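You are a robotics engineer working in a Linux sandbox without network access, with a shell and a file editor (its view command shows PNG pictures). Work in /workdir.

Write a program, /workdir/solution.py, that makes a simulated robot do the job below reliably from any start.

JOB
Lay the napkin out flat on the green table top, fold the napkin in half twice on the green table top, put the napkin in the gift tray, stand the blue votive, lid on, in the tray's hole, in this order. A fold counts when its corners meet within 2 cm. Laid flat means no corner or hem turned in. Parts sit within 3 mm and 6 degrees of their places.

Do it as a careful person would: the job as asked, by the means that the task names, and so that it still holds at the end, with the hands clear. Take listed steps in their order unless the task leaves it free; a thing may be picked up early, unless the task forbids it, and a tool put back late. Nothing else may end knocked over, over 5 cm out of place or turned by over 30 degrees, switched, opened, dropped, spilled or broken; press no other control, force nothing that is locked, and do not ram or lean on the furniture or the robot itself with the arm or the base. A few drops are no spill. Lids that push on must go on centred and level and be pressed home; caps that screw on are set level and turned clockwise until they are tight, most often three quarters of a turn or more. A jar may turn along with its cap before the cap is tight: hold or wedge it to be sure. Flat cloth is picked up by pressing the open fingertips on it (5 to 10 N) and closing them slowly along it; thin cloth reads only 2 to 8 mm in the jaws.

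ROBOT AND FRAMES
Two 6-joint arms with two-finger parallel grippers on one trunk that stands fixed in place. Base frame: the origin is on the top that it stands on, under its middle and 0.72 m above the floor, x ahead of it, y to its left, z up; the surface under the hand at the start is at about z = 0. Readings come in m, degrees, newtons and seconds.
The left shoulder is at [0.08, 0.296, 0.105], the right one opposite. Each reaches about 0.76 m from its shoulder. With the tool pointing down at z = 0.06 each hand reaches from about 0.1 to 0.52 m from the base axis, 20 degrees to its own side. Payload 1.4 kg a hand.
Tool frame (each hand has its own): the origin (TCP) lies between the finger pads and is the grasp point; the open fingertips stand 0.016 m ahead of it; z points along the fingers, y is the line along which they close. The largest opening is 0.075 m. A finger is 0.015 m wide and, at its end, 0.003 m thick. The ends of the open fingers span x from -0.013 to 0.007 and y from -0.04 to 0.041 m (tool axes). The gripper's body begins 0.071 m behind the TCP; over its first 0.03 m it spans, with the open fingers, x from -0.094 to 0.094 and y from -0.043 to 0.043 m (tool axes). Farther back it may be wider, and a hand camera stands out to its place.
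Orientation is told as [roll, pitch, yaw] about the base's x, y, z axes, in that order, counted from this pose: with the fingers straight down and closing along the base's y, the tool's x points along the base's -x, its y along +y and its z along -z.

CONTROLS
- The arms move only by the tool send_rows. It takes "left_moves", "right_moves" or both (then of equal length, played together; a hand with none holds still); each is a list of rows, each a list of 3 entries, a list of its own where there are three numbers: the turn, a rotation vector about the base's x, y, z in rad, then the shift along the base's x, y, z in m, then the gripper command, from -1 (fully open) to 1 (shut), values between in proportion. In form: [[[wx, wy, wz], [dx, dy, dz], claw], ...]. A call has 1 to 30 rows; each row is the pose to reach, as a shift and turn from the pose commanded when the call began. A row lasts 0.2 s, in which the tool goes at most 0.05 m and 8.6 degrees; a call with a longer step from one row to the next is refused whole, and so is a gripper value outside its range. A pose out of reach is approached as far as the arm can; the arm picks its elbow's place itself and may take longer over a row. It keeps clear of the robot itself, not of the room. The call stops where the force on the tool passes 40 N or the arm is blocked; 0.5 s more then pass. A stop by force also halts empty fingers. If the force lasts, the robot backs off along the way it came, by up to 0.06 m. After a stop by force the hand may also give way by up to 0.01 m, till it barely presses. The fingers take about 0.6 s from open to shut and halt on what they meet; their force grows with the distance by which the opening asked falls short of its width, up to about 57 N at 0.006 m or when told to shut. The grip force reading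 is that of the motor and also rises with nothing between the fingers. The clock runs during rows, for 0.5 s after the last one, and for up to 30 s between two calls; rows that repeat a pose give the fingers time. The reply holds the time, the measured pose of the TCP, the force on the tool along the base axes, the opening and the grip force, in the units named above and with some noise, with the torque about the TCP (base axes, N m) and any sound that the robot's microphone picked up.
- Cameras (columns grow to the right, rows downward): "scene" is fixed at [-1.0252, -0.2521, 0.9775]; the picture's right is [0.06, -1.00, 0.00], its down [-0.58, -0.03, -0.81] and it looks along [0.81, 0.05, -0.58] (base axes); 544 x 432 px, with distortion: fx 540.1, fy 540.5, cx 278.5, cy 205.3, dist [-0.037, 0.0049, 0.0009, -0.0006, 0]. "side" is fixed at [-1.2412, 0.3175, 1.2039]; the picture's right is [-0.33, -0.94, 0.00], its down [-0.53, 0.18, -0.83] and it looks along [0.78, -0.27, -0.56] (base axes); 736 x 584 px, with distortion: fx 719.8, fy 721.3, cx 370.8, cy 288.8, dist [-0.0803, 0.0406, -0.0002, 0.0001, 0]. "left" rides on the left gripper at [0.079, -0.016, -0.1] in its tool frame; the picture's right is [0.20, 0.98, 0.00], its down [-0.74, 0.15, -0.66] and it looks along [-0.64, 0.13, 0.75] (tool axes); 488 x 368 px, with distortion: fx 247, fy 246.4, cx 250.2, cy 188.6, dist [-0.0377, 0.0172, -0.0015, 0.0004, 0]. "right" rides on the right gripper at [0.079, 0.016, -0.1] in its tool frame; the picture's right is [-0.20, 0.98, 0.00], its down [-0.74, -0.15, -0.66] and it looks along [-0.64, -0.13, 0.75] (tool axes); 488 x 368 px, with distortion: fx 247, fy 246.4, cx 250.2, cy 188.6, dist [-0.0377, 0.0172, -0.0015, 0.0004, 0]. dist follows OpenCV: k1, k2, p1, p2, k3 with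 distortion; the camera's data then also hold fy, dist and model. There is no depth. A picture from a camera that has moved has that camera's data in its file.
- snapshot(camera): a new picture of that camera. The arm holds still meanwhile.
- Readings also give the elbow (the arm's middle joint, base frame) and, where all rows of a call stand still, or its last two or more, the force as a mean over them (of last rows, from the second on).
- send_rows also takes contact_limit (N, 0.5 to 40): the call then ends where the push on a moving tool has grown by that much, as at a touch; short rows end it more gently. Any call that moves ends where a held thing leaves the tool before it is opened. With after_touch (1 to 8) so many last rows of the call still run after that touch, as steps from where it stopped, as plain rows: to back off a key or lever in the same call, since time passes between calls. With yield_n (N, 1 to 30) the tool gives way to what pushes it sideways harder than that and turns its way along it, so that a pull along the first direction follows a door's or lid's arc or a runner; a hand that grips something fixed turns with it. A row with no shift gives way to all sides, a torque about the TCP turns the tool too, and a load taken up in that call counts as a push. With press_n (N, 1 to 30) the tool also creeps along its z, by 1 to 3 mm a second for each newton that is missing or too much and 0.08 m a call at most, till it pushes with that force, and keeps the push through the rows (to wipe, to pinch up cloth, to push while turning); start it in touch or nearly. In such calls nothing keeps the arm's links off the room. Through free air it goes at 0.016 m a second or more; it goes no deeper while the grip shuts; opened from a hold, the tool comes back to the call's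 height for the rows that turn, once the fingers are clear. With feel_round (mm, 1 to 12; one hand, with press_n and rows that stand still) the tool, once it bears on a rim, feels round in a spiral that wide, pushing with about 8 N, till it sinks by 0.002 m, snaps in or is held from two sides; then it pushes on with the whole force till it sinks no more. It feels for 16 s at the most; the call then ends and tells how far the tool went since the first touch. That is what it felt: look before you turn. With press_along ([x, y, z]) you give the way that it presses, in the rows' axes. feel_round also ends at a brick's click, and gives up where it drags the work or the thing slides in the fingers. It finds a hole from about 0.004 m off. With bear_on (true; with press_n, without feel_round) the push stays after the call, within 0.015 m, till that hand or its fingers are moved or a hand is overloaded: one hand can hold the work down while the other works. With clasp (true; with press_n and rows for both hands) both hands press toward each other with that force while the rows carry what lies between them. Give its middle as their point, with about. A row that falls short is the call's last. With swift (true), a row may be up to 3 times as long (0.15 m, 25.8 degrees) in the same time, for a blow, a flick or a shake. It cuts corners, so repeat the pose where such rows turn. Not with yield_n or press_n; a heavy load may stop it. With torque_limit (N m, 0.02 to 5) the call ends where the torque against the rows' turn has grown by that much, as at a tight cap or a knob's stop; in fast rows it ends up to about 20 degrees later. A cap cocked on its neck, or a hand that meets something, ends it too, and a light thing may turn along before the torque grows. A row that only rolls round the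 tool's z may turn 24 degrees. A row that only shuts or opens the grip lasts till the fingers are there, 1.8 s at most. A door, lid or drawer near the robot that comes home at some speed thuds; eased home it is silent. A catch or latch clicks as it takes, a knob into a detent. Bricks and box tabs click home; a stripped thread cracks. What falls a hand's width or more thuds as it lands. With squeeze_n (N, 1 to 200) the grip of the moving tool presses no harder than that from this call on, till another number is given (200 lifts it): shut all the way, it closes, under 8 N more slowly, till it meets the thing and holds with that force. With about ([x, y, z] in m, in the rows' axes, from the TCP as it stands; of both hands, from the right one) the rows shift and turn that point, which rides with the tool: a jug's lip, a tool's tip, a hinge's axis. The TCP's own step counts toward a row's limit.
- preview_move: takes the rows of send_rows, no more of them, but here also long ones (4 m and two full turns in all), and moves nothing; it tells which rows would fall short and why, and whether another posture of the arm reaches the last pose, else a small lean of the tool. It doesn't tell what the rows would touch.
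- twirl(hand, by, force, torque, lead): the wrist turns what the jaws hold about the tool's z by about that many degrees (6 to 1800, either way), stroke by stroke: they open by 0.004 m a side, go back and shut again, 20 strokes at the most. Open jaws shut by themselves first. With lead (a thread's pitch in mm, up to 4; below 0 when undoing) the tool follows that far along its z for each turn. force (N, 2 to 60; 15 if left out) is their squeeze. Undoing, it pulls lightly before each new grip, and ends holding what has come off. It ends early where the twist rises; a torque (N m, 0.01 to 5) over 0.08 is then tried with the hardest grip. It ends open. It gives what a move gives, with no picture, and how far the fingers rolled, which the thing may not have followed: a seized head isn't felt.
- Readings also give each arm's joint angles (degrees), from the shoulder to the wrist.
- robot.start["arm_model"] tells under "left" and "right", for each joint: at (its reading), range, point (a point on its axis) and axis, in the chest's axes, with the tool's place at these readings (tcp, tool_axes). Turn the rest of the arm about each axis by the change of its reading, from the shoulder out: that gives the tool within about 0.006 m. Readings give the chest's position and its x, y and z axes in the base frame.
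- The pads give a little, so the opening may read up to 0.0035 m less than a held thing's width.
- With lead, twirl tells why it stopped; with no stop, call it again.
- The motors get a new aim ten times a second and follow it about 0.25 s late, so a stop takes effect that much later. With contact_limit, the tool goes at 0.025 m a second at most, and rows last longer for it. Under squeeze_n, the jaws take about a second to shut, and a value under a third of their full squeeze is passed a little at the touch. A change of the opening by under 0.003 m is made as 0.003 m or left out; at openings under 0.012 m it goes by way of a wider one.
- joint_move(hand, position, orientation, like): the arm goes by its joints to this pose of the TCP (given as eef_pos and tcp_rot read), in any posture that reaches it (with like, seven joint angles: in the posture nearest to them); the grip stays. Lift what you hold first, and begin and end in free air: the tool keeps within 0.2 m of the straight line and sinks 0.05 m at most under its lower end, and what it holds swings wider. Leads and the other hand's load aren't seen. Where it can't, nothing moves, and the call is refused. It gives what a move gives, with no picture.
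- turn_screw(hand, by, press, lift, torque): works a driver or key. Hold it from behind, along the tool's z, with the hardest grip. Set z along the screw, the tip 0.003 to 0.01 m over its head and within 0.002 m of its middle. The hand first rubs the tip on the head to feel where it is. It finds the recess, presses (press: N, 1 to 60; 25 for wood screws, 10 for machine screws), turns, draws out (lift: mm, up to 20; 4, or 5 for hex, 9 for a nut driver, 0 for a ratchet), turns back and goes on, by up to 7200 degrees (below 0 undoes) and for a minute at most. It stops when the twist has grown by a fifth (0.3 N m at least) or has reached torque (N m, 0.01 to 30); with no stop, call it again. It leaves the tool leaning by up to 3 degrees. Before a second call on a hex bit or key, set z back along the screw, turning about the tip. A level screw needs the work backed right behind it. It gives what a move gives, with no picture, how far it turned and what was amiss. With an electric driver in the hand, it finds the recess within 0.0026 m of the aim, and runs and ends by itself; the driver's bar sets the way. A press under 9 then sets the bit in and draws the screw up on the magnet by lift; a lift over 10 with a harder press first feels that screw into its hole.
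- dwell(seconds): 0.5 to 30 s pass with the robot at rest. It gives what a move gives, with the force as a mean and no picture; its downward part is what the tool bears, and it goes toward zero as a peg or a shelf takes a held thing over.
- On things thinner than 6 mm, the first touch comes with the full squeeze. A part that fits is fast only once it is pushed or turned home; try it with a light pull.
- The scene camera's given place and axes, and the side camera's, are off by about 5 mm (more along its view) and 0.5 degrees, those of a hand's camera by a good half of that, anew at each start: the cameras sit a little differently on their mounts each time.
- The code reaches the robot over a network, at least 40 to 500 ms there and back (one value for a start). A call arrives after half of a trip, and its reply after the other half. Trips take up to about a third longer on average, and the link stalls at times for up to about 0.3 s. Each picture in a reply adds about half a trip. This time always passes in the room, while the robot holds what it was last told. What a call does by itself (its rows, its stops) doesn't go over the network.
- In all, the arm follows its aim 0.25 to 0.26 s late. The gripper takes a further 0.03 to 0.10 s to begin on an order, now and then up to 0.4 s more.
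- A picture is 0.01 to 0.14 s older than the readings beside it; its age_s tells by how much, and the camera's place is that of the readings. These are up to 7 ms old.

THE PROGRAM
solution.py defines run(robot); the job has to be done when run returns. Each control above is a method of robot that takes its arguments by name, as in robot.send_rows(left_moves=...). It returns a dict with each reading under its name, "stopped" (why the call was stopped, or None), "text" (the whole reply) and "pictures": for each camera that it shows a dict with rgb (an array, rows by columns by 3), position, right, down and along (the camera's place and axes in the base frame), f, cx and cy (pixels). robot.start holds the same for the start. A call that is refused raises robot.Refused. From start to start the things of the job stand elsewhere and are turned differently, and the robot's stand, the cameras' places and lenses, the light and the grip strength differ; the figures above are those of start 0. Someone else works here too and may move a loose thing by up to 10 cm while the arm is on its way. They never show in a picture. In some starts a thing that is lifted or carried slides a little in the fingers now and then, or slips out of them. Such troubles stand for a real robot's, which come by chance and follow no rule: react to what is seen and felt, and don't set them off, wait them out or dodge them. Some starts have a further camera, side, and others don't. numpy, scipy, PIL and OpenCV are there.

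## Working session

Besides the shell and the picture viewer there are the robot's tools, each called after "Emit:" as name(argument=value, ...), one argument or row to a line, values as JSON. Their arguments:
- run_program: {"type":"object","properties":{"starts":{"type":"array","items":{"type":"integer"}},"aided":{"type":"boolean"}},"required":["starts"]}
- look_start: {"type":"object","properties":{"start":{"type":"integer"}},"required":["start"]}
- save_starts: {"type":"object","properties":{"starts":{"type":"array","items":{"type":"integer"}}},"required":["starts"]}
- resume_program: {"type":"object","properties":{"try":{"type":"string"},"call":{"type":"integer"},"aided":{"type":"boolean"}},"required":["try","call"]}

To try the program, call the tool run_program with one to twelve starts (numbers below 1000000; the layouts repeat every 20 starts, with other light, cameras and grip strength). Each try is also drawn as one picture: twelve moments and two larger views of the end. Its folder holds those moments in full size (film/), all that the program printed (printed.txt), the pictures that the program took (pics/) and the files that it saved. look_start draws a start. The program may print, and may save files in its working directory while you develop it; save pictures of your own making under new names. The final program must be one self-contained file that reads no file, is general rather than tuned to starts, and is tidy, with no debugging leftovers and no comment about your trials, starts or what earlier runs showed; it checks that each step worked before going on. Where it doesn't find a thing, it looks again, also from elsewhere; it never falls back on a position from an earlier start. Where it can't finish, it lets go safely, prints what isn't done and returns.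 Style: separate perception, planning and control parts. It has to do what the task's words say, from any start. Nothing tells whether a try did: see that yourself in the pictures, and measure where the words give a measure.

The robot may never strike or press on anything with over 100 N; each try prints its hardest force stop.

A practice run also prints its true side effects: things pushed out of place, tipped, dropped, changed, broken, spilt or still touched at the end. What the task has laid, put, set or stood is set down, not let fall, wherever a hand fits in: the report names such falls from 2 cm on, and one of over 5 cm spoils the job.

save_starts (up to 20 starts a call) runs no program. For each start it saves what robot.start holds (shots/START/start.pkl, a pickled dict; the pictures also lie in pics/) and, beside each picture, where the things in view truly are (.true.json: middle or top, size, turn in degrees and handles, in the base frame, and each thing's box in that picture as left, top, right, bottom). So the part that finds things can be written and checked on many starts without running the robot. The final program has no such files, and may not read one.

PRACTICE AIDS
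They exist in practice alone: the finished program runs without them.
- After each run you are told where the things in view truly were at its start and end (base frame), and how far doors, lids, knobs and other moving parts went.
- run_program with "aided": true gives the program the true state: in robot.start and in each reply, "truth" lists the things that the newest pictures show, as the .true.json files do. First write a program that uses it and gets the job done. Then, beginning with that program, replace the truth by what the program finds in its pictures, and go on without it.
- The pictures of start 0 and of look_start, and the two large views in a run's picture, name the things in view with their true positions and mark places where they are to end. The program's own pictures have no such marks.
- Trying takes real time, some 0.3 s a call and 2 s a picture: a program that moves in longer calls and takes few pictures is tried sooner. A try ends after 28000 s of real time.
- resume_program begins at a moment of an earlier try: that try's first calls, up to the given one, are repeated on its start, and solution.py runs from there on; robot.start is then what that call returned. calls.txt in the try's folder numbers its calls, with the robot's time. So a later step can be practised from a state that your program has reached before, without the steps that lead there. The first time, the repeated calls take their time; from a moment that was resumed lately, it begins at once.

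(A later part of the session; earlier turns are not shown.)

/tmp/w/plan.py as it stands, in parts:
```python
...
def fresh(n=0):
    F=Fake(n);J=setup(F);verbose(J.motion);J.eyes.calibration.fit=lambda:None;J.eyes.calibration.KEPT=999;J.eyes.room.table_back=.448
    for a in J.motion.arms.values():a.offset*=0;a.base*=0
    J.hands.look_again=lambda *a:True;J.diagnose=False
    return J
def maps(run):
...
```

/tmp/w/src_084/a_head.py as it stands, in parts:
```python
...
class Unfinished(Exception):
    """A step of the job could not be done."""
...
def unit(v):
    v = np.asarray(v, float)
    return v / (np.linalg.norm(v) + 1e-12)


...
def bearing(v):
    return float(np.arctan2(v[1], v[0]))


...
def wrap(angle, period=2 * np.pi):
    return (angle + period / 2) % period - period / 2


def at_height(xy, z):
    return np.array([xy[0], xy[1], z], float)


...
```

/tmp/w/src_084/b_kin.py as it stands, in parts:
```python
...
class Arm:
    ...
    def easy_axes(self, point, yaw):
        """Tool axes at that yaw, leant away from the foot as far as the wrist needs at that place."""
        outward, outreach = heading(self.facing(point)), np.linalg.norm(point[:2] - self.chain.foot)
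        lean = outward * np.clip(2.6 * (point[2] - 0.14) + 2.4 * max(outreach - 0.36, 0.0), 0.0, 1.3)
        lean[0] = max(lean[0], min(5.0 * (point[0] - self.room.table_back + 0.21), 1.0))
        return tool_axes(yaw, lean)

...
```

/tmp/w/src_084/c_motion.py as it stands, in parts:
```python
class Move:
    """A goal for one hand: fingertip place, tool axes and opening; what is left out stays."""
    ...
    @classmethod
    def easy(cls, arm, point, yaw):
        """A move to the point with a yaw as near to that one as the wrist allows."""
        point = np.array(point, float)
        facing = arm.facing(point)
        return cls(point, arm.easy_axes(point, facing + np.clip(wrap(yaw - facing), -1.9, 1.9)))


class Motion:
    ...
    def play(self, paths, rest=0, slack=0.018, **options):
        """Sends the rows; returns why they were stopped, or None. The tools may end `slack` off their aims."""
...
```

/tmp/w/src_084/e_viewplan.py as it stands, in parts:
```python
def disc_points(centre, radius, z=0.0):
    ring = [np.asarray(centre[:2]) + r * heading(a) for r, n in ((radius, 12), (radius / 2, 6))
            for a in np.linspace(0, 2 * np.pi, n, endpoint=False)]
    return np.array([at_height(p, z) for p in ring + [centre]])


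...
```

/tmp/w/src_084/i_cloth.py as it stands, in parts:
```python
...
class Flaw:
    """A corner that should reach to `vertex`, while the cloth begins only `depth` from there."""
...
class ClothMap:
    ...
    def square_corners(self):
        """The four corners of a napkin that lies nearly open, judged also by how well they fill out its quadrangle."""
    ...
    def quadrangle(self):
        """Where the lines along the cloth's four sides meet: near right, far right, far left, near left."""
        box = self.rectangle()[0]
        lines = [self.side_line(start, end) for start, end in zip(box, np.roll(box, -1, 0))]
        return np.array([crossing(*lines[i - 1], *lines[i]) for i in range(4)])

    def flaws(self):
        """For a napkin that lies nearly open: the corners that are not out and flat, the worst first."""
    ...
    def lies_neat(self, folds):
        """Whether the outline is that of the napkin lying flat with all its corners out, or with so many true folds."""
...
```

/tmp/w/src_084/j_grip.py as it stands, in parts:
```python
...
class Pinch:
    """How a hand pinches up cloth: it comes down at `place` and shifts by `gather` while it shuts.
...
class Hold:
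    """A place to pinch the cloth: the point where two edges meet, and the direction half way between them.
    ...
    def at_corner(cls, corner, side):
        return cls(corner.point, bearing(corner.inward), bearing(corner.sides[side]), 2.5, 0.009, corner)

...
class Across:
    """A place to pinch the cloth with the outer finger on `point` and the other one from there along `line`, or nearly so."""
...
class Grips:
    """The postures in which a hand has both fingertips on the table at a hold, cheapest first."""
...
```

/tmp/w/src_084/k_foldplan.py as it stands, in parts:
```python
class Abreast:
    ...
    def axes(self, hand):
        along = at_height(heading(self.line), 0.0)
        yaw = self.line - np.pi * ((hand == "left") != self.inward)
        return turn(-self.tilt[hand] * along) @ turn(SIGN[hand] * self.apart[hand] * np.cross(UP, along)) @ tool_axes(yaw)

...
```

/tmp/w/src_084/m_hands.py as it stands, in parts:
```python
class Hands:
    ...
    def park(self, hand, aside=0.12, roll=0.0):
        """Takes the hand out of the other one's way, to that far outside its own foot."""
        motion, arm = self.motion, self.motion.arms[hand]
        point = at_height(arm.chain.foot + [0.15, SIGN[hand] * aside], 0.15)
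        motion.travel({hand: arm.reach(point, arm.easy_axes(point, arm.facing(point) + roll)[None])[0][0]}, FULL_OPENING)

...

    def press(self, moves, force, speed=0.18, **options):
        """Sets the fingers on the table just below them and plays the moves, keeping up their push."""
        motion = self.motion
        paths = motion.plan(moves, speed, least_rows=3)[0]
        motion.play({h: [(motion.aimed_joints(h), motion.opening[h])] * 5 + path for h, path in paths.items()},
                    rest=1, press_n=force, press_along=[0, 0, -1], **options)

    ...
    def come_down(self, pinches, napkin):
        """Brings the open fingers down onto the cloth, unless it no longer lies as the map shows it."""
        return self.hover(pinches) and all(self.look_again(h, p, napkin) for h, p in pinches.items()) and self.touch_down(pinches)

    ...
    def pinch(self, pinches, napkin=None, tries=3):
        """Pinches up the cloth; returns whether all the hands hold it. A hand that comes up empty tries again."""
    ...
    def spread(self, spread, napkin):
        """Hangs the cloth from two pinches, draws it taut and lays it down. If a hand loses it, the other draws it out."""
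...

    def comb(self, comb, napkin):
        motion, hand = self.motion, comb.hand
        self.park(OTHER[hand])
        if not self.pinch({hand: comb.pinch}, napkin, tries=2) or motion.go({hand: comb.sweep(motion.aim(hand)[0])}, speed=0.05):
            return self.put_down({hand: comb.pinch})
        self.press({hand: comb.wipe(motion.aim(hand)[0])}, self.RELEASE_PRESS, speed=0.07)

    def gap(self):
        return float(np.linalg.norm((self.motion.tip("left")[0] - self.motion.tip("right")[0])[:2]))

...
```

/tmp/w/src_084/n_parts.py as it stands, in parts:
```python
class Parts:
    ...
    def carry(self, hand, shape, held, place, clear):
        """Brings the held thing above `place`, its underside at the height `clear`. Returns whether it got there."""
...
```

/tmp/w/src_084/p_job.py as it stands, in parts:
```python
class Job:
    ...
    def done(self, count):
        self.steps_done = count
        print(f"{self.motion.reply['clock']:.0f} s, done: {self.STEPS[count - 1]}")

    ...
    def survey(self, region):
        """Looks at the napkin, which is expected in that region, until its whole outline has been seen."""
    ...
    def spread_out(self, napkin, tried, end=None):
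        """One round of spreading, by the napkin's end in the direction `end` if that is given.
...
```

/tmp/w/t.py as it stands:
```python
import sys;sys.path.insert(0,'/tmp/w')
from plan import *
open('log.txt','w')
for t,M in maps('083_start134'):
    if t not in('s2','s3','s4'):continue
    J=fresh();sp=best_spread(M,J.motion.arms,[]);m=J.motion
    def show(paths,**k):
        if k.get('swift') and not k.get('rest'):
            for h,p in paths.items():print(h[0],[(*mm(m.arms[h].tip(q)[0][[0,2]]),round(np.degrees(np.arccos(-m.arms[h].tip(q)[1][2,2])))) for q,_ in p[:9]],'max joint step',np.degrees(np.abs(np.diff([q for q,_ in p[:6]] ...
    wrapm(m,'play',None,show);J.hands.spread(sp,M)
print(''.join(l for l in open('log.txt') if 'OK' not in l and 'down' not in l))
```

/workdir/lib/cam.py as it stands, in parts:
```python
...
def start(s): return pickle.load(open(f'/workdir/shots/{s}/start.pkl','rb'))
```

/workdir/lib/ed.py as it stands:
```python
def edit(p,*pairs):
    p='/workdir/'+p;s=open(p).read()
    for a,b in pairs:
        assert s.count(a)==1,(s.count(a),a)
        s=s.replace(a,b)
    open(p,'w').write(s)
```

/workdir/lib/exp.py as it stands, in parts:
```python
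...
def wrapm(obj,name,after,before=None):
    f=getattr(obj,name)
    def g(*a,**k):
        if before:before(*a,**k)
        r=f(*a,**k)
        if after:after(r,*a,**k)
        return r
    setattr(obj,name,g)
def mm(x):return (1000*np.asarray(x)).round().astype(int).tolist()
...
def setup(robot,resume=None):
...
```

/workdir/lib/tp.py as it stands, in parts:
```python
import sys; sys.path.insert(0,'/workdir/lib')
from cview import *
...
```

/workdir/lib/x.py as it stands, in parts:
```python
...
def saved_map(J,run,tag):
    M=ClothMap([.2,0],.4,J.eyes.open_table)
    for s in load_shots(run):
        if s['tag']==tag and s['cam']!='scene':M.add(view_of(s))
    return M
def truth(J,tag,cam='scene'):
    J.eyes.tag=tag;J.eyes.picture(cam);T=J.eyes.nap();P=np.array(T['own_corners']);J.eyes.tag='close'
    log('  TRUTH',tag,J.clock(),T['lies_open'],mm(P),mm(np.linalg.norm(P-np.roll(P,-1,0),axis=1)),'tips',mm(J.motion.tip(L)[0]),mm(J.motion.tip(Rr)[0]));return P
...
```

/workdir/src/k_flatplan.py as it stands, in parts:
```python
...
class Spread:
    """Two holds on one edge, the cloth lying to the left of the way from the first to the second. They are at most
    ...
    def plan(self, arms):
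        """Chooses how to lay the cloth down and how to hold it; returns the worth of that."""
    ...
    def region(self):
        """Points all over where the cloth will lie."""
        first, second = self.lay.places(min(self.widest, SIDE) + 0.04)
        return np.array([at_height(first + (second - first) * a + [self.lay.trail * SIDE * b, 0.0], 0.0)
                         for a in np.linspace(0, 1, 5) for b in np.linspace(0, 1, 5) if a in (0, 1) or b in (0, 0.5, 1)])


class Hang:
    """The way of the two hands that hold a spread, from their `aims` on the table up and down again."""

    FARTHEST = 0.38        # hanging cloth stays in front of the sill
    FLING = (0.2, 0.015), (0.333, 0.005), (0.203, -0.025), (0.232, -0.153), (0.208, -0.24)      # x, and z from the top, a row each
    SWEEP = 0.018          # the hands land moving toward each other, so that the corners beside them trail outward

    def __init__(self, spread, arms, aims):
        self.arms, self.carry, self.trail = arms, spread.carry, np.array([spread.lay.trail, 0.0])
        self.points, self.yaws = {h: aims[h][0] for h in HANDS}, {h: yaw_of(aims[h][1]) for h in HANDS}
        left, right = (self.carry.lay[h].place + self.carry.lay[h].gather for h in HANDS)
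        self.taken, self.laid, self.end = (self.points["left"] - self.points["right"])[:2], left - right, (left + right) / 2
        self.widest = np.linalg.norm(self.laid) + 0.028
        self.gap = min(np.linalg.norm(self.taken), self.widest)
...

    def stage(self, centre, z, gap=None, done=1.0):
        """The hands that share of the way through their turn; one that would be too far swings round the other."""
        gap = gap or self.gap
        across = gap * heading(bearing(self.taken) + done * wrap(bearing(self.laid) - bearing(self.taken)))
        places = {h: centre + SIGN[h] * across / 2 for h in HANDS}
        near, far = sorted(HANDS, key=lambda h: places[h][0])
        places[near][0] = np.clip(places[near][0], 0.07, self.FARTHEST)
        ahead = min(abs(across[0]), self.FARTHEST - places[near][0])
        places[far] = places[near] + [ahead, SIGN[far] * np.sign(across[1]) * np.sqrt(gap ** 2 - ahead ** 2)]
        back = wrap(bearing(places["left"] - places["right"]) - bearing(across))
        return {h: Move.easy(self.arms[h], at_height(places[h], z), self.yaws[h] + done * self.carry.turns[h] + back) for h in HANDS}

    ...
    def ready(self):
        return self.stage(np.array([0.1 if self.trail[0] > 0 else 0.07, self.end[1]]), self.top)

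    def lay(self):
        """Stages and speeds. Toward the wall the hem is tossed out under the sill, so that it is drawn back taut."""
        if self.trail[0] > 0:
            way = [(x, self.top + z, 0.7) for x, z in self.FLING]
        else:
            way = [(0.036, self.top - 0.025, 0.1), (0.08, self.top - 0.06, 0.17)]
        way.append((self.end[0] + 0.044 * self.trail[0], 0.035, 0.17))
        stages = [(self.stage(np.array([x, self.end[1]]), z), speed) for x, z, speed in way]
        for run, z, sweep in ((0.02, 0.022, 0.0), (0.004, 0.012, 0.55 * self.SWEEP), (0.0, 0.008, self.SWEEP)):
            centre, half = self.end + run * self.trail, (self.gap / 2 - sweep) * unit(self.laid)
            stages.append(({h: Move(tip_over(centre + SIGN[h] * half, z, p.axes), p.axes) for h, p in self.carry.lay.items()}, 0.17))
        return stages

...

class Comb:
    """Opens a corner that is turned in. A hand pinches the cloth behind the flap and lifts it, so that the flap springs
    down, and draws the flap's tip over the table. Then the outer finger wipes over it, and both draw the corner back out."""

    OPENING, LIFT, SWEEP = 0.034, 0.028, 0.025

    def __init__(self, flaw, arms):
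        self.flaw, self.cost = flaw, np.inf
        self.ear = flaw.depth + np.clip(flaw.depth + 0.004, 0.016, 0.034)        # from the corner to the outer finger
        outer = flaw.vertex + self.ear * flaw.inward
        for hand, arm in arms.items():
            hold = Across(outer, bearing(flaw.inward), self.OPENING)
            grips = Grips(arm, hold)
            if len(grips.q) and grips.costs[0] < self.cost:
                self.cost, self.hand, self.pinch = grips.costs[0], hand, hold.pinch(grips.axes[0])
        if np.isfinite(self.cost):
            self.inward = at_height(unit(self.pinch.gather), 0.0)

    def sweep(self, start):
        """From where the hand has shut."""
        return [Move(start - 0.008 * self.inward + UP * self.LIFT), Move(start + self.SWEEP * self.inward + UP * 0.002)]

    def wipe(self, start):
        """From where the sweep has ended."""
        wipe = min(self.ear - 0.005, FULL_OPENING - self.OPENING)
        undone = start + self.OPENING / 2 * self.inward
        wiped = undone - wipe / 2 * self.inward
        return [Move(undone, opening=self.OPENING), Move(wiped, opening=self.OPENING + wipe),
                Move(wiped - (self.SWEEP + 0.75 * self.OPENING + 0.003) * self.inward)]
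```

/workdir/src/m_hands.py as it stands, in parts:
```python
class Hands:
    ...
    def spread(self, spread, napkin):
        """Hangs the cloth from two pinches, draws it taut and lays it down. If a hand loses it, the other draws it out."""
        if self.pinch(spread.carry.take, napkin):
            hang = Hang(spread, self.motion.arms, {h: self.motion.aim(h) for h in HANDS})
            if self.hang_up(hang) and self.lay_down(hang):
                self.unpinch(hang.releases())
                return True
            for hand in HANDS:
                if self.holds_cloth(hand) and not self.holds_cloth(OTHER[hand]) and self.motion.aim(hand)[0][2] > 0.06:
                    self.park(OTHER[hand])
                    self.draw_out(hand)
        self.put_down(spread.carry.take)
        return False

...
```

```bash
cd /workdir; cat > /tmp/w/e.py <<'EOF'
import sys;sys.path.insert(0,'/workdir/lib')
from ed import edit
edit('src/k_flatplan.py',
("""    FLING = (0.2, 0.015), (0.333, 0.005), (0.203, -0.025), (0.232, -0.153), (0.208, -0.24)      # x, and z from the top, a row each
""","""    FLING = (0.205, 0.015, 0.0), (0.335, 0.005, 0.0), (0.207, -0.025, 0.0), (0.232, -0.148, 0.07), (0.208, -0.24, 0.05)
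"""),
("def stage(self, centre, z, gap=None, done=1.0):","def stage(self, centre, z, gap=None, done=1.0, lag=0.0):"),
("self.yaws[h] + done * self.carry.turns[h] + back) for h in HANDS}","self.yaws[h] + done * self.carry.turns[h] + back, lag) for h in HANDS}"),
("[0.1 if self.trail[0] > 0 else 0.07,","[0.125 if self.trail[0] > 0 else 0.07,"),
("way = [(x, self.top + z, 0.7) for x, z in self.FLING]","way = [(x, self.top + z, lag, 0.7) for x, z, lag in self.FLING]"),
("way = [(0.036, self.top - 0.025, 0.1), (0.08, self.top - 0.06, 0.17)]","way = [(0.036, self.top - 0.025, 0.0, 0.1), (0.08, self.top - 0.06, 0.0, 0.17)]"),
("self.trail[0], 0.035, 0.17))","self.trail[0], 0.035, 0.0, 0.17))"),
("self.end[1]]), z), speed) for x, z, speed in way]","self.end[1]]), z, lag=lag), speed) for x, z, lag, speed in way]"),
)
edit('src/c_motion.py',
("""    def easy(cls, arm, point, yaw):
        \"\"\"A move to the point with a yaw as near to that one as the wrist allows.\"\"\"""","""    def easy(cls, arm, point, yaw, higher=0.0):
        \"\"\"A move to the point with a yaw as near to that one as the wrist allows, leaning as it must that much higher up.\"\"\""""),
("arm.easy_axes(point, facing","arm.easy_axes(point + UP * higher, facing"))
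EOF
python3 /tmp/w/e.py; python3 /tmp/w/t.py | head -6
```

```text
l [(173, 317, 42), (213, 325, 40), (343, 315, 39), (215, 285, 33), (240, 162, 14), (216, 70, 0), (190, 58, 0), (163, 47, 0), (137, 35, 0)] max joint step [ 5. 20. 19.  9. 15.  7.]
r [(157, 317, 42), (197, 325, 41), (327, 315, 32), (199, 285, 33), (224, 162, 14), (200, 70, 0), (174, 58, 0), (147, 47, 0), (121, 35, 0)] max joint step [25. 24. 21.  8.  5.  5.]
l [(156, 317, 42), (196, 325, 41), (326, 315, 32), (198, 285, 33), (223, 162, 14), (199, 70, 0), (172, 58, 0), (145, 47, 0), (118, 35, 0)] max joint step [25. 23. 21.  8.  5.  5.]
r [(174, 317, 43), (214, 325, 42), (344, 315, 40), (216, 285, 34), (241, 162, 14), (217, 70, 0), (190, 58, 0), (163, 47, 0), (137, 35, 0)] max joint step [ 6. 20. 20.  9. 14. 11.]
l [(206, 325, 41), (336, 315, 36), (208, 285, 33), (233, 162, 14), (209, 70, 0), (179, 58, 0), (149, 47, 0), (119, 35, 0), (95, 22, 0)] max joint step [ 9. 24. 25.  9.  8. 12.]
r [(204, 325, 42), (334, 315, 36), (206, 285, 34), (231, 162, 14), (207, 70, 0), (177, 58, 0), (147, 47, 0), (117, 35, 0), (93, 22, 0)] max joint step [10. 24. 25.  9.  8. 12.]
```

```bash
cd /workdir; cat > solution.py <<'EOF'
import sys; sys.path.insert(0,'/workdir/lib')
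from x import *
def forced(J,M,i,j):
    cs=M.square_corners();s=Spread((Hold.at_corner(cs[i],0),Hold.at_corner(cs[j],1)),SIDE,1,[NEAR_LAY],True);s.plan(J.motion.arms);return s
def run(robot):
    J=setup(robot,'083_start134');M=saved_map(J,'083_start134','s3');m=J.motion
    wrapm(J.hands,'lay_down',lambda r,*a:(truth(J,'laid'),log(m.reply.get('text','')[:0])))
    def tm(r,st,**k):
        if np.max(k.get('speed',0))>.6:log('  fling',r,J.clock(),m.reply['text'][:200].replace('\n',' | '))
    wrapm(J.hands,'through',tm)
    s=forced(J,M,2,3);J.hands.spread(s,M);J.survey(s.region())
EOF
echo ok
```

```text
ok
```

Emit:
resume_program(
  try="083_start134",
  call=56,
  aided=true,
)

```text
start 134: the program ran to its end; ended at 205 s after 21 calls; force stops 0; side effects: none; picture: runs/085_start134/film.png
truly, at the start (base frame, m): napkin middle [0.154, -0.04, 0.018], its own corners [[0.105, 0.036, 0.001], [0.201, 0.016, 0.006], [0.183, -0.106, 0.037], [0.167, 0.019, 0.046]], 22% lying open; green table top top [0.198, -0.32, 0.0], turned 90.0 degrees; gift tray top [0.21, -0.707, 0.005], turned 90.0 degrees; votive candle middle [0.025, -0.567, 0.027], turned -104.0 degrees; votive lid middle [0.026, -0.754, 0.015], turned -2.0 degrees; gift tray middle [0.21, -0.67, 0.014], turned -90.0 degrees; door lever middle [0.472, 0.561, 0.301], turned to -0.0 degrees (shut 0.0, open 40.0)
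truly, at the end (base frame, m): napkin middle [0.182, 0.004, 0.004], its own corners [[0.062, -0.159, 0.004], [0.301, -0.101, 0.001], [0.326, 0.164, 0.001], [0.039, 0.127, 0.009]], 84% lying open; green table top top [0.198, -0.32, 0.0], turned 90.0 degrees; gift tray top [0.21, -0.707, 0.005], turned 90.0 degrees; votive candle middle [0.025, -0.567, 0.027], turned -104.0 degrees; votive lid middle [0.026, -0.754, 0.015], turned -2.0 degrees
truly, parts that move: door lever turns from 0 (shut) to 40 (open) degrees: -0 at the start, -0 to -0 on the way, -0 at the end
```

```bash
cd /workdir; cut -c1-260 runs/085*/log.txt; tail -12 runs/085*/calls.txt; python3 lib/sv.py 085 134 4 1 2>&1 | tail -2
```

```text
SPREAD CC promise 1.00 whole 1 trail 1 cost 4.69 [[358, 122], [91, 133]] askew [30, 0]
   down l miss [0.8, -0.8, 0.3] lead [1, 0] tilt 2.1
   down r miss [-0.4, 0.3, -0.2] lead [-1, 0] tilt -0.1
   pinch l t165 #6 [340, 96] lean -38 yaw -39 tip [349, 78, 6] 0.0011 tilt 2.4 OK
   pinch r t165 #6 [118, 121] lean -31 yaw 85 tip [129, 141, 8] 0.0018 tilt -0.1 OK
   stretch False [25, 229, 2] [-0.1, -5.1, 1.5] [-0.3, 4.8, -0.6]
   hang [[101, -107, 289], [110, -131, 49], [152, 127, 27], [114, 122, 293]] gap 223 0.001 0.0018
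  fling True t179 #11 clock: 178.7 | left_eef_pos: [0.0865, 0.0922, 0.0182] | left_tcp_rot: [0.4, 9.5, 28.9] | left_force: [3.6, 3.5, 19.5] | left_wrist_torque: [0.07, -0.21, -0.01] | left_opening: 0.0011 | left_gripper_force: 56.8 | le
  TRUTH laid t179 #12 0.73 [[73, -105, 0], [305, -105, 4], [330, 147, 2], [63, 99, 6]] [232, 253, 271, 204] tips [81, 92, 3] [79, -100, 3]

SURVEY s0 t205 #21 views 4 area 0.88 [266, 290, 308, 323] 0.84 0.91O1:2 0.51W1:0 0.49O0:- 0.37W0:3
    true [[62, -159, 4], [301, -101, 1], [326, 164, 1], [39, 127, 9]] [246, 266, 289, 287] 417
66 174.7 s snapshot
67 178.7 s send_rows
68 179.0 s snapshot
69 183.1 s send_rows
70 187.3 s send_rows
71 187.6 s snapshot
72 188.2 s snapshot
73 191.9 s send_rows
74 192.2 s snapshot
75 200.3 s send_rows
76 204.6 s send_rows
77 204.9 s snapshot
```

```bash
cd /workdir; cat lib/sv.py | head -50; python3 lib/sv.py 085 134 2 1.6; sed -n 57,68p runs/085*/calls.txt
```

```text
"""sv.py RUNPREFIX starts [cols] [scale] [first last]: sheet of the surveys as mosaics, with the holds chosen"""
import sys,re;sys.path.insert(0,'/workdir/lib')
from cview import *
def mosaic(M):
    num=0;den=0
    for v in M.views:
        d=cv2.distanceTransform(v.seen.astype(np.uint8),cv2.DIST_L2,3)
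        w=(np.minimum(d,25)/25)**3*(v.view.place[2]/np.linalg.norm(v.points-v.view.place,axis=-1))**4
        im=v.layer(v.view.rgb).astype(np.float32);t=v.table
        im=im*(150/np.median(im[t].mean(-1))) if t.sum()>100 else im
        num=num+im*w[...,None];den=den+w
    return np.clip(num/np.maximum(den,1e-9)[...,None],0,255).astype(np.uint8)
def draw_map(M,T=None,holds=(),sc=.8,box=[.0,.43,-.26,.26],corners=None):
    g=M.views[0];im=cv2.resize(mosaic(M),None,fx=sc,fy=sc,interpolation=cv2.INTER_AREA if sc<1 else cv2.INTER_CUBIC)
    im=np.ascontiguousarray(im.transpose(1,0,2)[::-1,::-1]);N=im.shape[0]
    def px(p): q=(np.asarray(p[:2])-g.origin)/g.CELL*sc;return (int(N-1-q[1]),int(N-1-q[0]))
    for c in M.corners() if corners is None else corners:
        if c.score<.2:continue
        col=(255,255,0) if c.score>.5 else (0,255,255)
        for k,s in enumerate(c.sides): cv2.line(im,px(c.point),px(c.point+s*.02),(0,0,0) if k==c.hemmed_side else col,1,cv2.LINE_AA)
        cv2.putText(im,f"{c.score:.2f}{'W' if c.hem else 'O'}"[1:],tuple(np.add(px(c.point-c.inward*.018),[-16,4]).tolist()),0,.4,col,1,cv2.LINE_AA)
    if T:
        for k,p in enumerate(T['own_corners']):
            q=px(p);cv2.circle(im,q,2,(0,0,255),-1);cv2.putText(im,f'{k}',(q[0]+4,q[1]-3),0,.45,(0,0,255),1,cv2.LINE_AA)
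    for p in holds:cv2.circle(im,px(p),8,(255,0,255),2,cv2.LINE_AA)
    a,b=px([box[1],box[3]]),px([box[0],box[2]]);return im[max(a[1],0):b[1],max(a[0],0):b[0]]
def surveys(run):
    S=load_shots(run);tags=[]
    for s in S:
        if s['tag'] not in tags and re.fullmatch(r's\d+',s['tag']):tags.append(s['tag'])
    for t in tags:
        ss=[s for s in S if s['tag']==t and s['cam']!='scene'];M=ClothMap([.2,0],.36,FE.open_table)
        for s in ss:M.add(view_of(s))
        yield t,M,ss
if __name__=='__main__':
    run=sys.argv[1];ims=[];lab=[];a=sys.argv[3:];cols=int(a[0]) if a else 4;sc=float(a[1]) if len(a)>1 else .8
    for n in sys.argv[2].split(','):
        txt=open(f'/workdir/runs/{run}_start{n}/log.txt').read().split('SURVEY ')[1:];H={}
        for b in txt:
            m=re.search(r'(?:SPREAD|HOLDS).*?(\[\[.*?\]\])',b);H[b.split()[0]]=np.array(eval(m[1]))/1000 if m else ()
        for t,M,ss in surveys(f'{run}_start{n}'):
            if len(a)>3 and not int(a[2])<=int(t[1:])<=int(a[3]):continue
            T=truth_of(ss[-1]);ims.append(draw_map(M,T,H.get(t,()),sc));lab.append(f"{n} {t} {T['lies_open'] if T else ''}")
    sheet(ims,'/workdir/view/a.png',cols,lab)
57 156.7 s send_rows
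58 157.1 s snapshot
59 157.9 s snapshot
60 160.0 s send_rows
61 161.4 s send_rows
62 164.6 s send_rows
63 169.1 s send_rows
64 170.7 s send_rows
65 174.4 s send_rows
66 174.7 s snapshot
67 178.7 s send_rows
68 179.0 s snapshot
```

View /workdir/view/a.png

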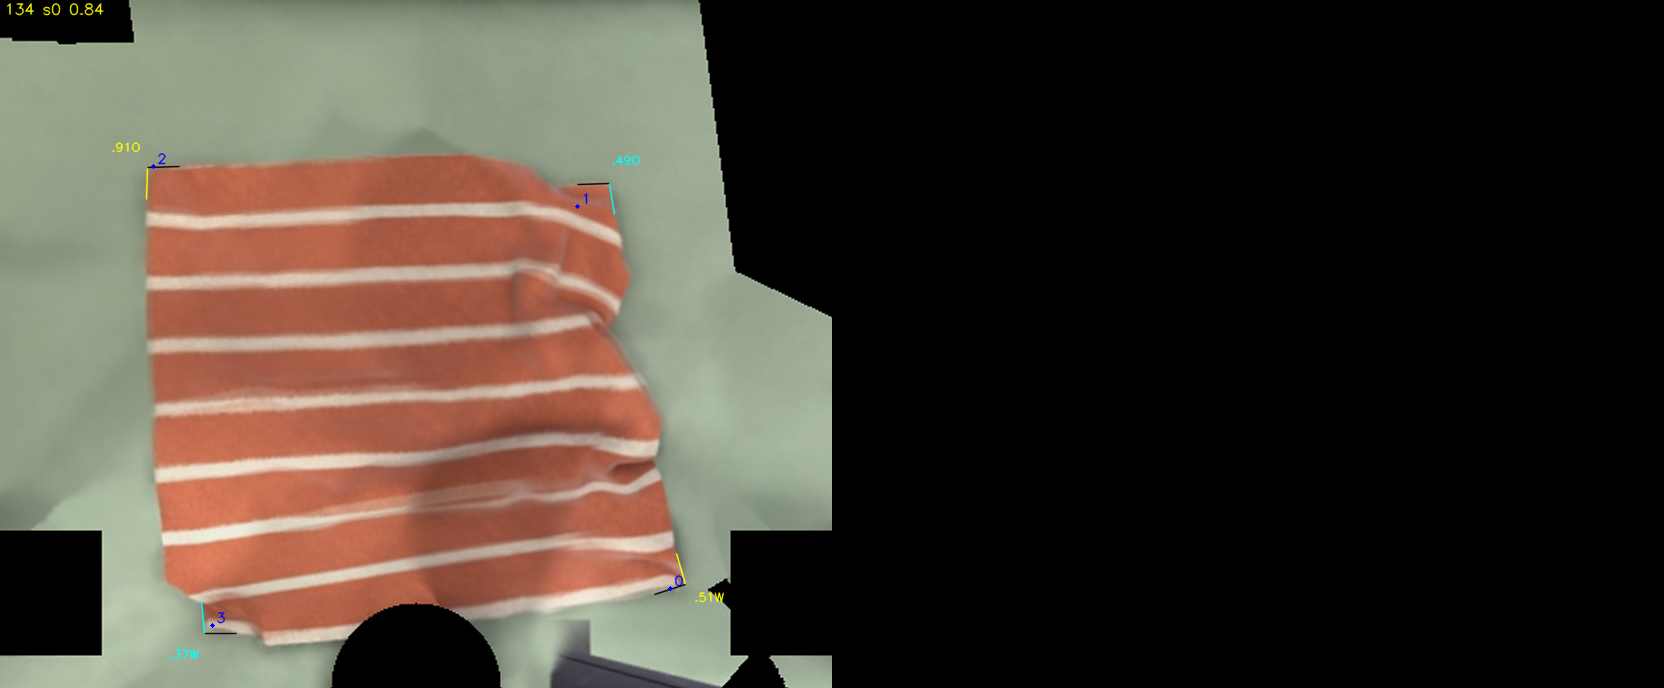

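```bash
cd /workdir; cat > solution.py <<'EOF'
import sys; sys.path.insert(0,'/workdir/lib')
from x import *
def run(robot):
    J=setup(robot);m=J.motion
    def at(x,z,lag=0):return {h:Move.easy(m.arms[h],[x,SIGN[h]*.135,z],0.,lag) for h in HANDS}
    def go(st,**k):
        t=m.reply['clock'];n=[0]
        paths=m.plan({h:[s[h] for s in st] for h in HANDS},k['speed'])[0];q=np.array([q for q,_ in paths[L]])
        r=m.play(paths,swift=k['speed']>.25,slack=.1);log(k,'rows',len(q),'extra %.2f'%(m.reply['clock']-t-.2*len(q)-.5),np.degrees(np.abs(np.diff(q,axis=0)).max(0)).round() if len(q)>1 else '',r,mm(m.tip(L)[0]-m.aim(L)[0]))
    go([at(.21,.31)],speed=.18);go([at(.2,.31)],speed=.18);go([at(.21,.31)],speed=.18)
    for d in(.06,.09,.11,.13):go([at(.21+d,.31),at(.21,.31)]*5,speed=.7)
    for d in(.09,.13):go([at(.21,.31-d,.07),at(.21,.31)]*5,speed=.7)
    go([at(.125,.31)],speed=.18)
    go([at(x,.31+z,l) for x,z,l in Hang.FLING],speed=.7)
EOF
```

```text
(no output)
```

Emit:
run_program(
  starts=[0],
)

```text
start 0: the program ran to its end; ended at 29 s after 11 calls; force stops 0; side effects: none; picture: runs/086_start0/film.png
truly, at the start (base frame, m): napkin middle [0.152, -0.068, 0.019], its own corners [[0.138, 0.032, 0.001], [0.22, -0.03, 0.001], [0.109, -0.098, 0.022], [0.199, -0.034, 0.025]], 21% lying open; gift tray top [0.21, -0.707, 0.005], turned 90.0 degrees; votive candle middle [0.038, -0.537, 0.027], turned 33.0 degrees; votive lid middle [0.008, -0.628, 0.015], turned 96.0 degrees; gift tray middle [0.21, -0.67, 0.014], turned -90.0 degrees; door lever middle [0.472, 0.561, 0.301], turned to -0.0 degrees (shut 0.0, open 40.0)
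truly, at the end (base frame, m): napkin middle [0.152, -0.068, 0.019], its own corners [[0.138, 0.032, 0.001], [0.22, -0.03, 0.001], [0.109, -0.098, 0.022], [0.199, -0.034, 0.025]], 21% lying open; green table top top [0.198, -0.32, 0.0], turned 90.0 degrees; gift tray top [0.21, -0.707, 0.005], turned 90.0 degrees; votive candle middle [0.038, -0.537, 0.027], turned 33.0 degrees; votive lid middle [0.008, -0.628, 0.015], turned 96.0 degrees
truly, parts that move: door lever turns from 0 (shut) to 40 (open) degrees: -0 at the start, -0 to -0 on the way, -0 at the end
```

```bash
cd /workdir; cut -c1-260 runs/086*/log.txt
```

```text
{'speed': 0.18} rows 13 extra 0.40 [4. 7. 6. 6. 4. 3.] None [0, 0, -1]
{'speed': 0.18} rows 2 extra 0.50 [0. 1. 1. 0. 0. 1.] None [0, 0, 0]
{'speed': 0.18} rows 2 extra 0.50 [0. 1. 1. 0. 0. 1.] None [-1, 0, 0]
{'speed': 0.7} rows 10 extra 0.60 [ 6. 11.  9.  0.  2.  6.] None [0, -1, -1]
{'speed': 0.7} rows 10 extra 0.60 [ 8. 17. 14.  0.  3.  9.] None [0, -3, 0]
{'speed': 0.7} rows 10 extra 0.80 [ 7. 20. 18.  0.  7. 10.] None [6, -5, 1]
{'speed': 0.7} rows 10 extra 0.60 [ 3. 20. 15.  5. 17.  7.] None [3, 0, 3]
{'speed': 0.7} rows 10 extra 0.70 [ 2.  5. 14.  2.  2.  0.] None [1, 0, 0]
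{'speed': 0.7} rows 10 extra 0.60 [ 3.  7. 21.  5.  3.  0.] None [-1, -2, -1]
{'speed': 0.18} rows 3 extra 0.60 [5. 5. 3. 0. 1. 6.] None [0, -1, 0]
{'speed': 0.7} rows 5 extra 0.50 [ 5. 23. 24.  8. 16.  8.] None [2, -3, -2]
```

```bash
cd /workdir
python3 - <<'EOF'
import re
s=open('src/k_flatplan.py').read()
i=s.index('class Comb:')
s=s[:i]+'''class Wipe:
    """Smooths a corner that stands up or is turned over: one finger pins the cloth while the other wipes outward."""

    LEAST = 0.012

    def __init__(self, flaw, arms):
        self.cost = np.inf
        begin = np.clip(2 * flaw.depth + 0.012, 0.036, 0.066)        # of the outer finger, from the vertex
        self.stroke = min(begin + 0.002, FULL_OPENING - self.LEAST)
        hold = Across(flaw.vertex + (begin - self.stroke) * flaw.inward, bearing(flaw.inward), self.LEAST + self.stroke)
        for hand, arm in arms.items():
            grips = Grips(arm, hold)
            if len(grips.q) and grips.costs[0] < self.cost:
                end = hold.pinch(grips.axes[0])
                self.cost, self.hand, self.inward = grips.costs[0], hand, unit(end.gather)
                self.start = Pinch(end.place + self.stroke / 2 * self.inward, end.axes, self.LEAST)

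    def moves(self, start):
        return [Move(start - at_height(self.inward, 0.0) * self.stroke / 2 * share, opening=self.LEAST + self.stroke * share)
                for share in np.linspace(0.2, 1.0, 5)]
'''
open('src/k_flatplan.py','w').write(s)
s=open('src/m_hands.py').read()
i=s.index('    def comb(self');j=s.index('    def gap(self')
s=s[:i]+'''    def wipe(self, wipe, napkin):
        hand = wipe.hand
        self.park(OTHER[hand])
        if self.come_down({hand: wipe.start}, napkin):
            self.press({hand: wipe.moves(self.motion.aim(hand)[0])}, self.RELEASE_PRESS, least_rows=1)

'''+s[j:]
s=s.replace("def press(self, moves, force, speed=0.18, **options):","def press(self, moves, force, speed=0.18, least_rows=3, **options):").replace("motion.plan(moves, speed, least_rows=3)[0]","motion.plan(moves, speed, least_rows)[0]")
open('src/m_hands.py','w').write(s)
EOF
cat > /tmp/w/plan3.py <<'EOF'
import sys;sys.path.insert(0,'/tmp/w')
from plan import *
open('log.txt','w')
for t,M in maps(sys.argv[1]):
    if M.area<.8*SIDE**2:continue
    for f in M.flaws():
        J=fresh();c=Wipe(f,J.motion.arms);print(t,mm(f.vertex),mm(f.depth),'cost %.2f'%c.cost,end=' ')
        if np.isfinite(c.cost):J.hands.wipe(c,M);print(c.hand,'lean %.0f off %.0f'%(np.degrees(np.arcsin(c.start.axes[2,0])),np.degrees(wrap(bearing(c.inward)-bearing(f.inward)))),J.clock())
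        else:print()
print(''.join(l for l in open('log.txt') if 'OK' not in l and 'down' not in l))
EOF
python3 /tmp/w/plan3.py 083_start134; cat /tmp/w/tucks3.py | head -40
```

```text
s2 [245, -226] 36 cost 0.00 right lean 0 off 0 t11 #5
s2 [62, 119] 26 cost 0.34 right lean 16 off 0 t12 #5
s2 [-6, -177] 23 cost 2.87 left lean -8 off 30 t14 #5
s3 [378, 114] 18 cost 5.18 left lean -45 off 30 t10 #5
s3 [54, -161] 16 cost 0.95 left lean 0 off 15 t11 #5
s3 [78, 138] 12 cost 0.01 right lean 0 off 0 t12 #5
s4 [66, 151] 14 cost 0.01 left lean 0 off 0 t12 #5
s5 [28, -156] 24 cost 0.65 left lean 0 off 15 t11 #5
s5 [330, 169] 11 cost 1.23 left lean -31 off -0 t10 #5
s6 [330, 173] 20 cost 0.86 left lean -24 off 0 t10 #5
s7 [64, 146] 5 cost 0.03 left lean 0 off 0 t12 #5
s8 [91, -149] 9 cost 0.01 right lean 0 off -0 t12 #5
s8 [109, 149] 3 cost 0.01 right lean 0 off 0 t13 #5
s9 [368, 104] 17 cost 2.89 left lean -45 off 0 t10 #5
s9 [27, -129] 13 cost 0.36 right lean -16 off 0 t12 #5
s9 [313, -169] -2 cost 0.73 right lean -24 off 0 t11 #5

import pickle,sys;sys.path.insert(0,'/workdir/lib')
from cview import *
out=pickle.load(open('/tmp/w/tucks.pkl','rb'));ims=[];lab=[]
for run,rows in out.items():
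    for a in rows:
        if a['open']<.85:continue
        for k in range(4):
            if a['sc'][k]<.3:
                c=((a['Q'][k,:2]-a['origin'])*1000).round().astype(int);im=np.pad(a['mos'],((60,60),(60,60),(0,0)))[c[1]+15:c[1]+105,c[0]+15:c[0]+105]
                im=np.ascontiguousarray(cv2.resize(im,(180,180),interpolation=cv2.INTER_CUBIC).transpose(1,0,2)[::-1,::-1]);cv2.circle(im,(90,90),3,(0,0,255),-1)
                ims.append(im);lab.append(f"{run[-3:]}{a['t']}c{k} z{a['Q'][k,2]*1000:.0f}")
print(len(ims));sheet(ims,'/workdir/view/a.png',11,lab)
```

```bash
cd /workdir; cat > solution.py <<'EOF'
import sys; sys.path.insert(0,'/workdir/lib')
from x import *
import traceback
LIMIT=290
def run(robot):
    J=setup(robot);J.diagnose=False;m=J.motion
    def late(*a,**k):
        if m.reply['clock']>LIMIT:raise Unfinished('time')
    wrapm(J,'spread_out',None,late);wrapm(J.hands,'fold',None,late);fails=[0]
    def stuck(r,*a,**k):
        fails[0]=fails[0]+1 if r else 0
        if fails[0]>4:raise Unfinished('stuck')
    wrapm(m,'travel',stuck)
    def lay_out(M):
        tried=[]
        while True:
            if M.squarish and M.area>.8*SIDE**2:
                Q=np.array(J.K['kin']['own_corners']);n=0
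                for i,p in enumerate(Q):
                    if p[2]>.0085:
                        box=M.quadrangle();k=np.argmin(np.linalg.norm(box-p[:2],axis=1));inw=unit(unit(box[(k+1)%4]-box[k])+unit(box[k-1]-box[k]))
                        w=Wipe(Flaw(box[k],inw,max((p[:2]-box[k])@inw,0)*.8),m.arms);log('WIPE',i,mm(p),mm(box[k]),'cost %.1f'%w.cost)
                        if w.cost<6:J.hands.wipe(w,None);n+=1
                if n:M=J.survey(disc_points(M.points[:,:2].mean(0),.2))
            if M.lies_neat(0):J.done(1);return M
            M,tried=J.spread_out(M,tried)
    J.lay_out=lay_out
    try: J.do()
    except Unfinished as e: log('UNFINISHED',e)
    except Exception: log(traceback.format_exc())
    fails[0]=-9;log('END',J.steps_done,J.clock())
EOF
cp solution.py /tmp/w/driver87.py
```

```text
(no output)
```

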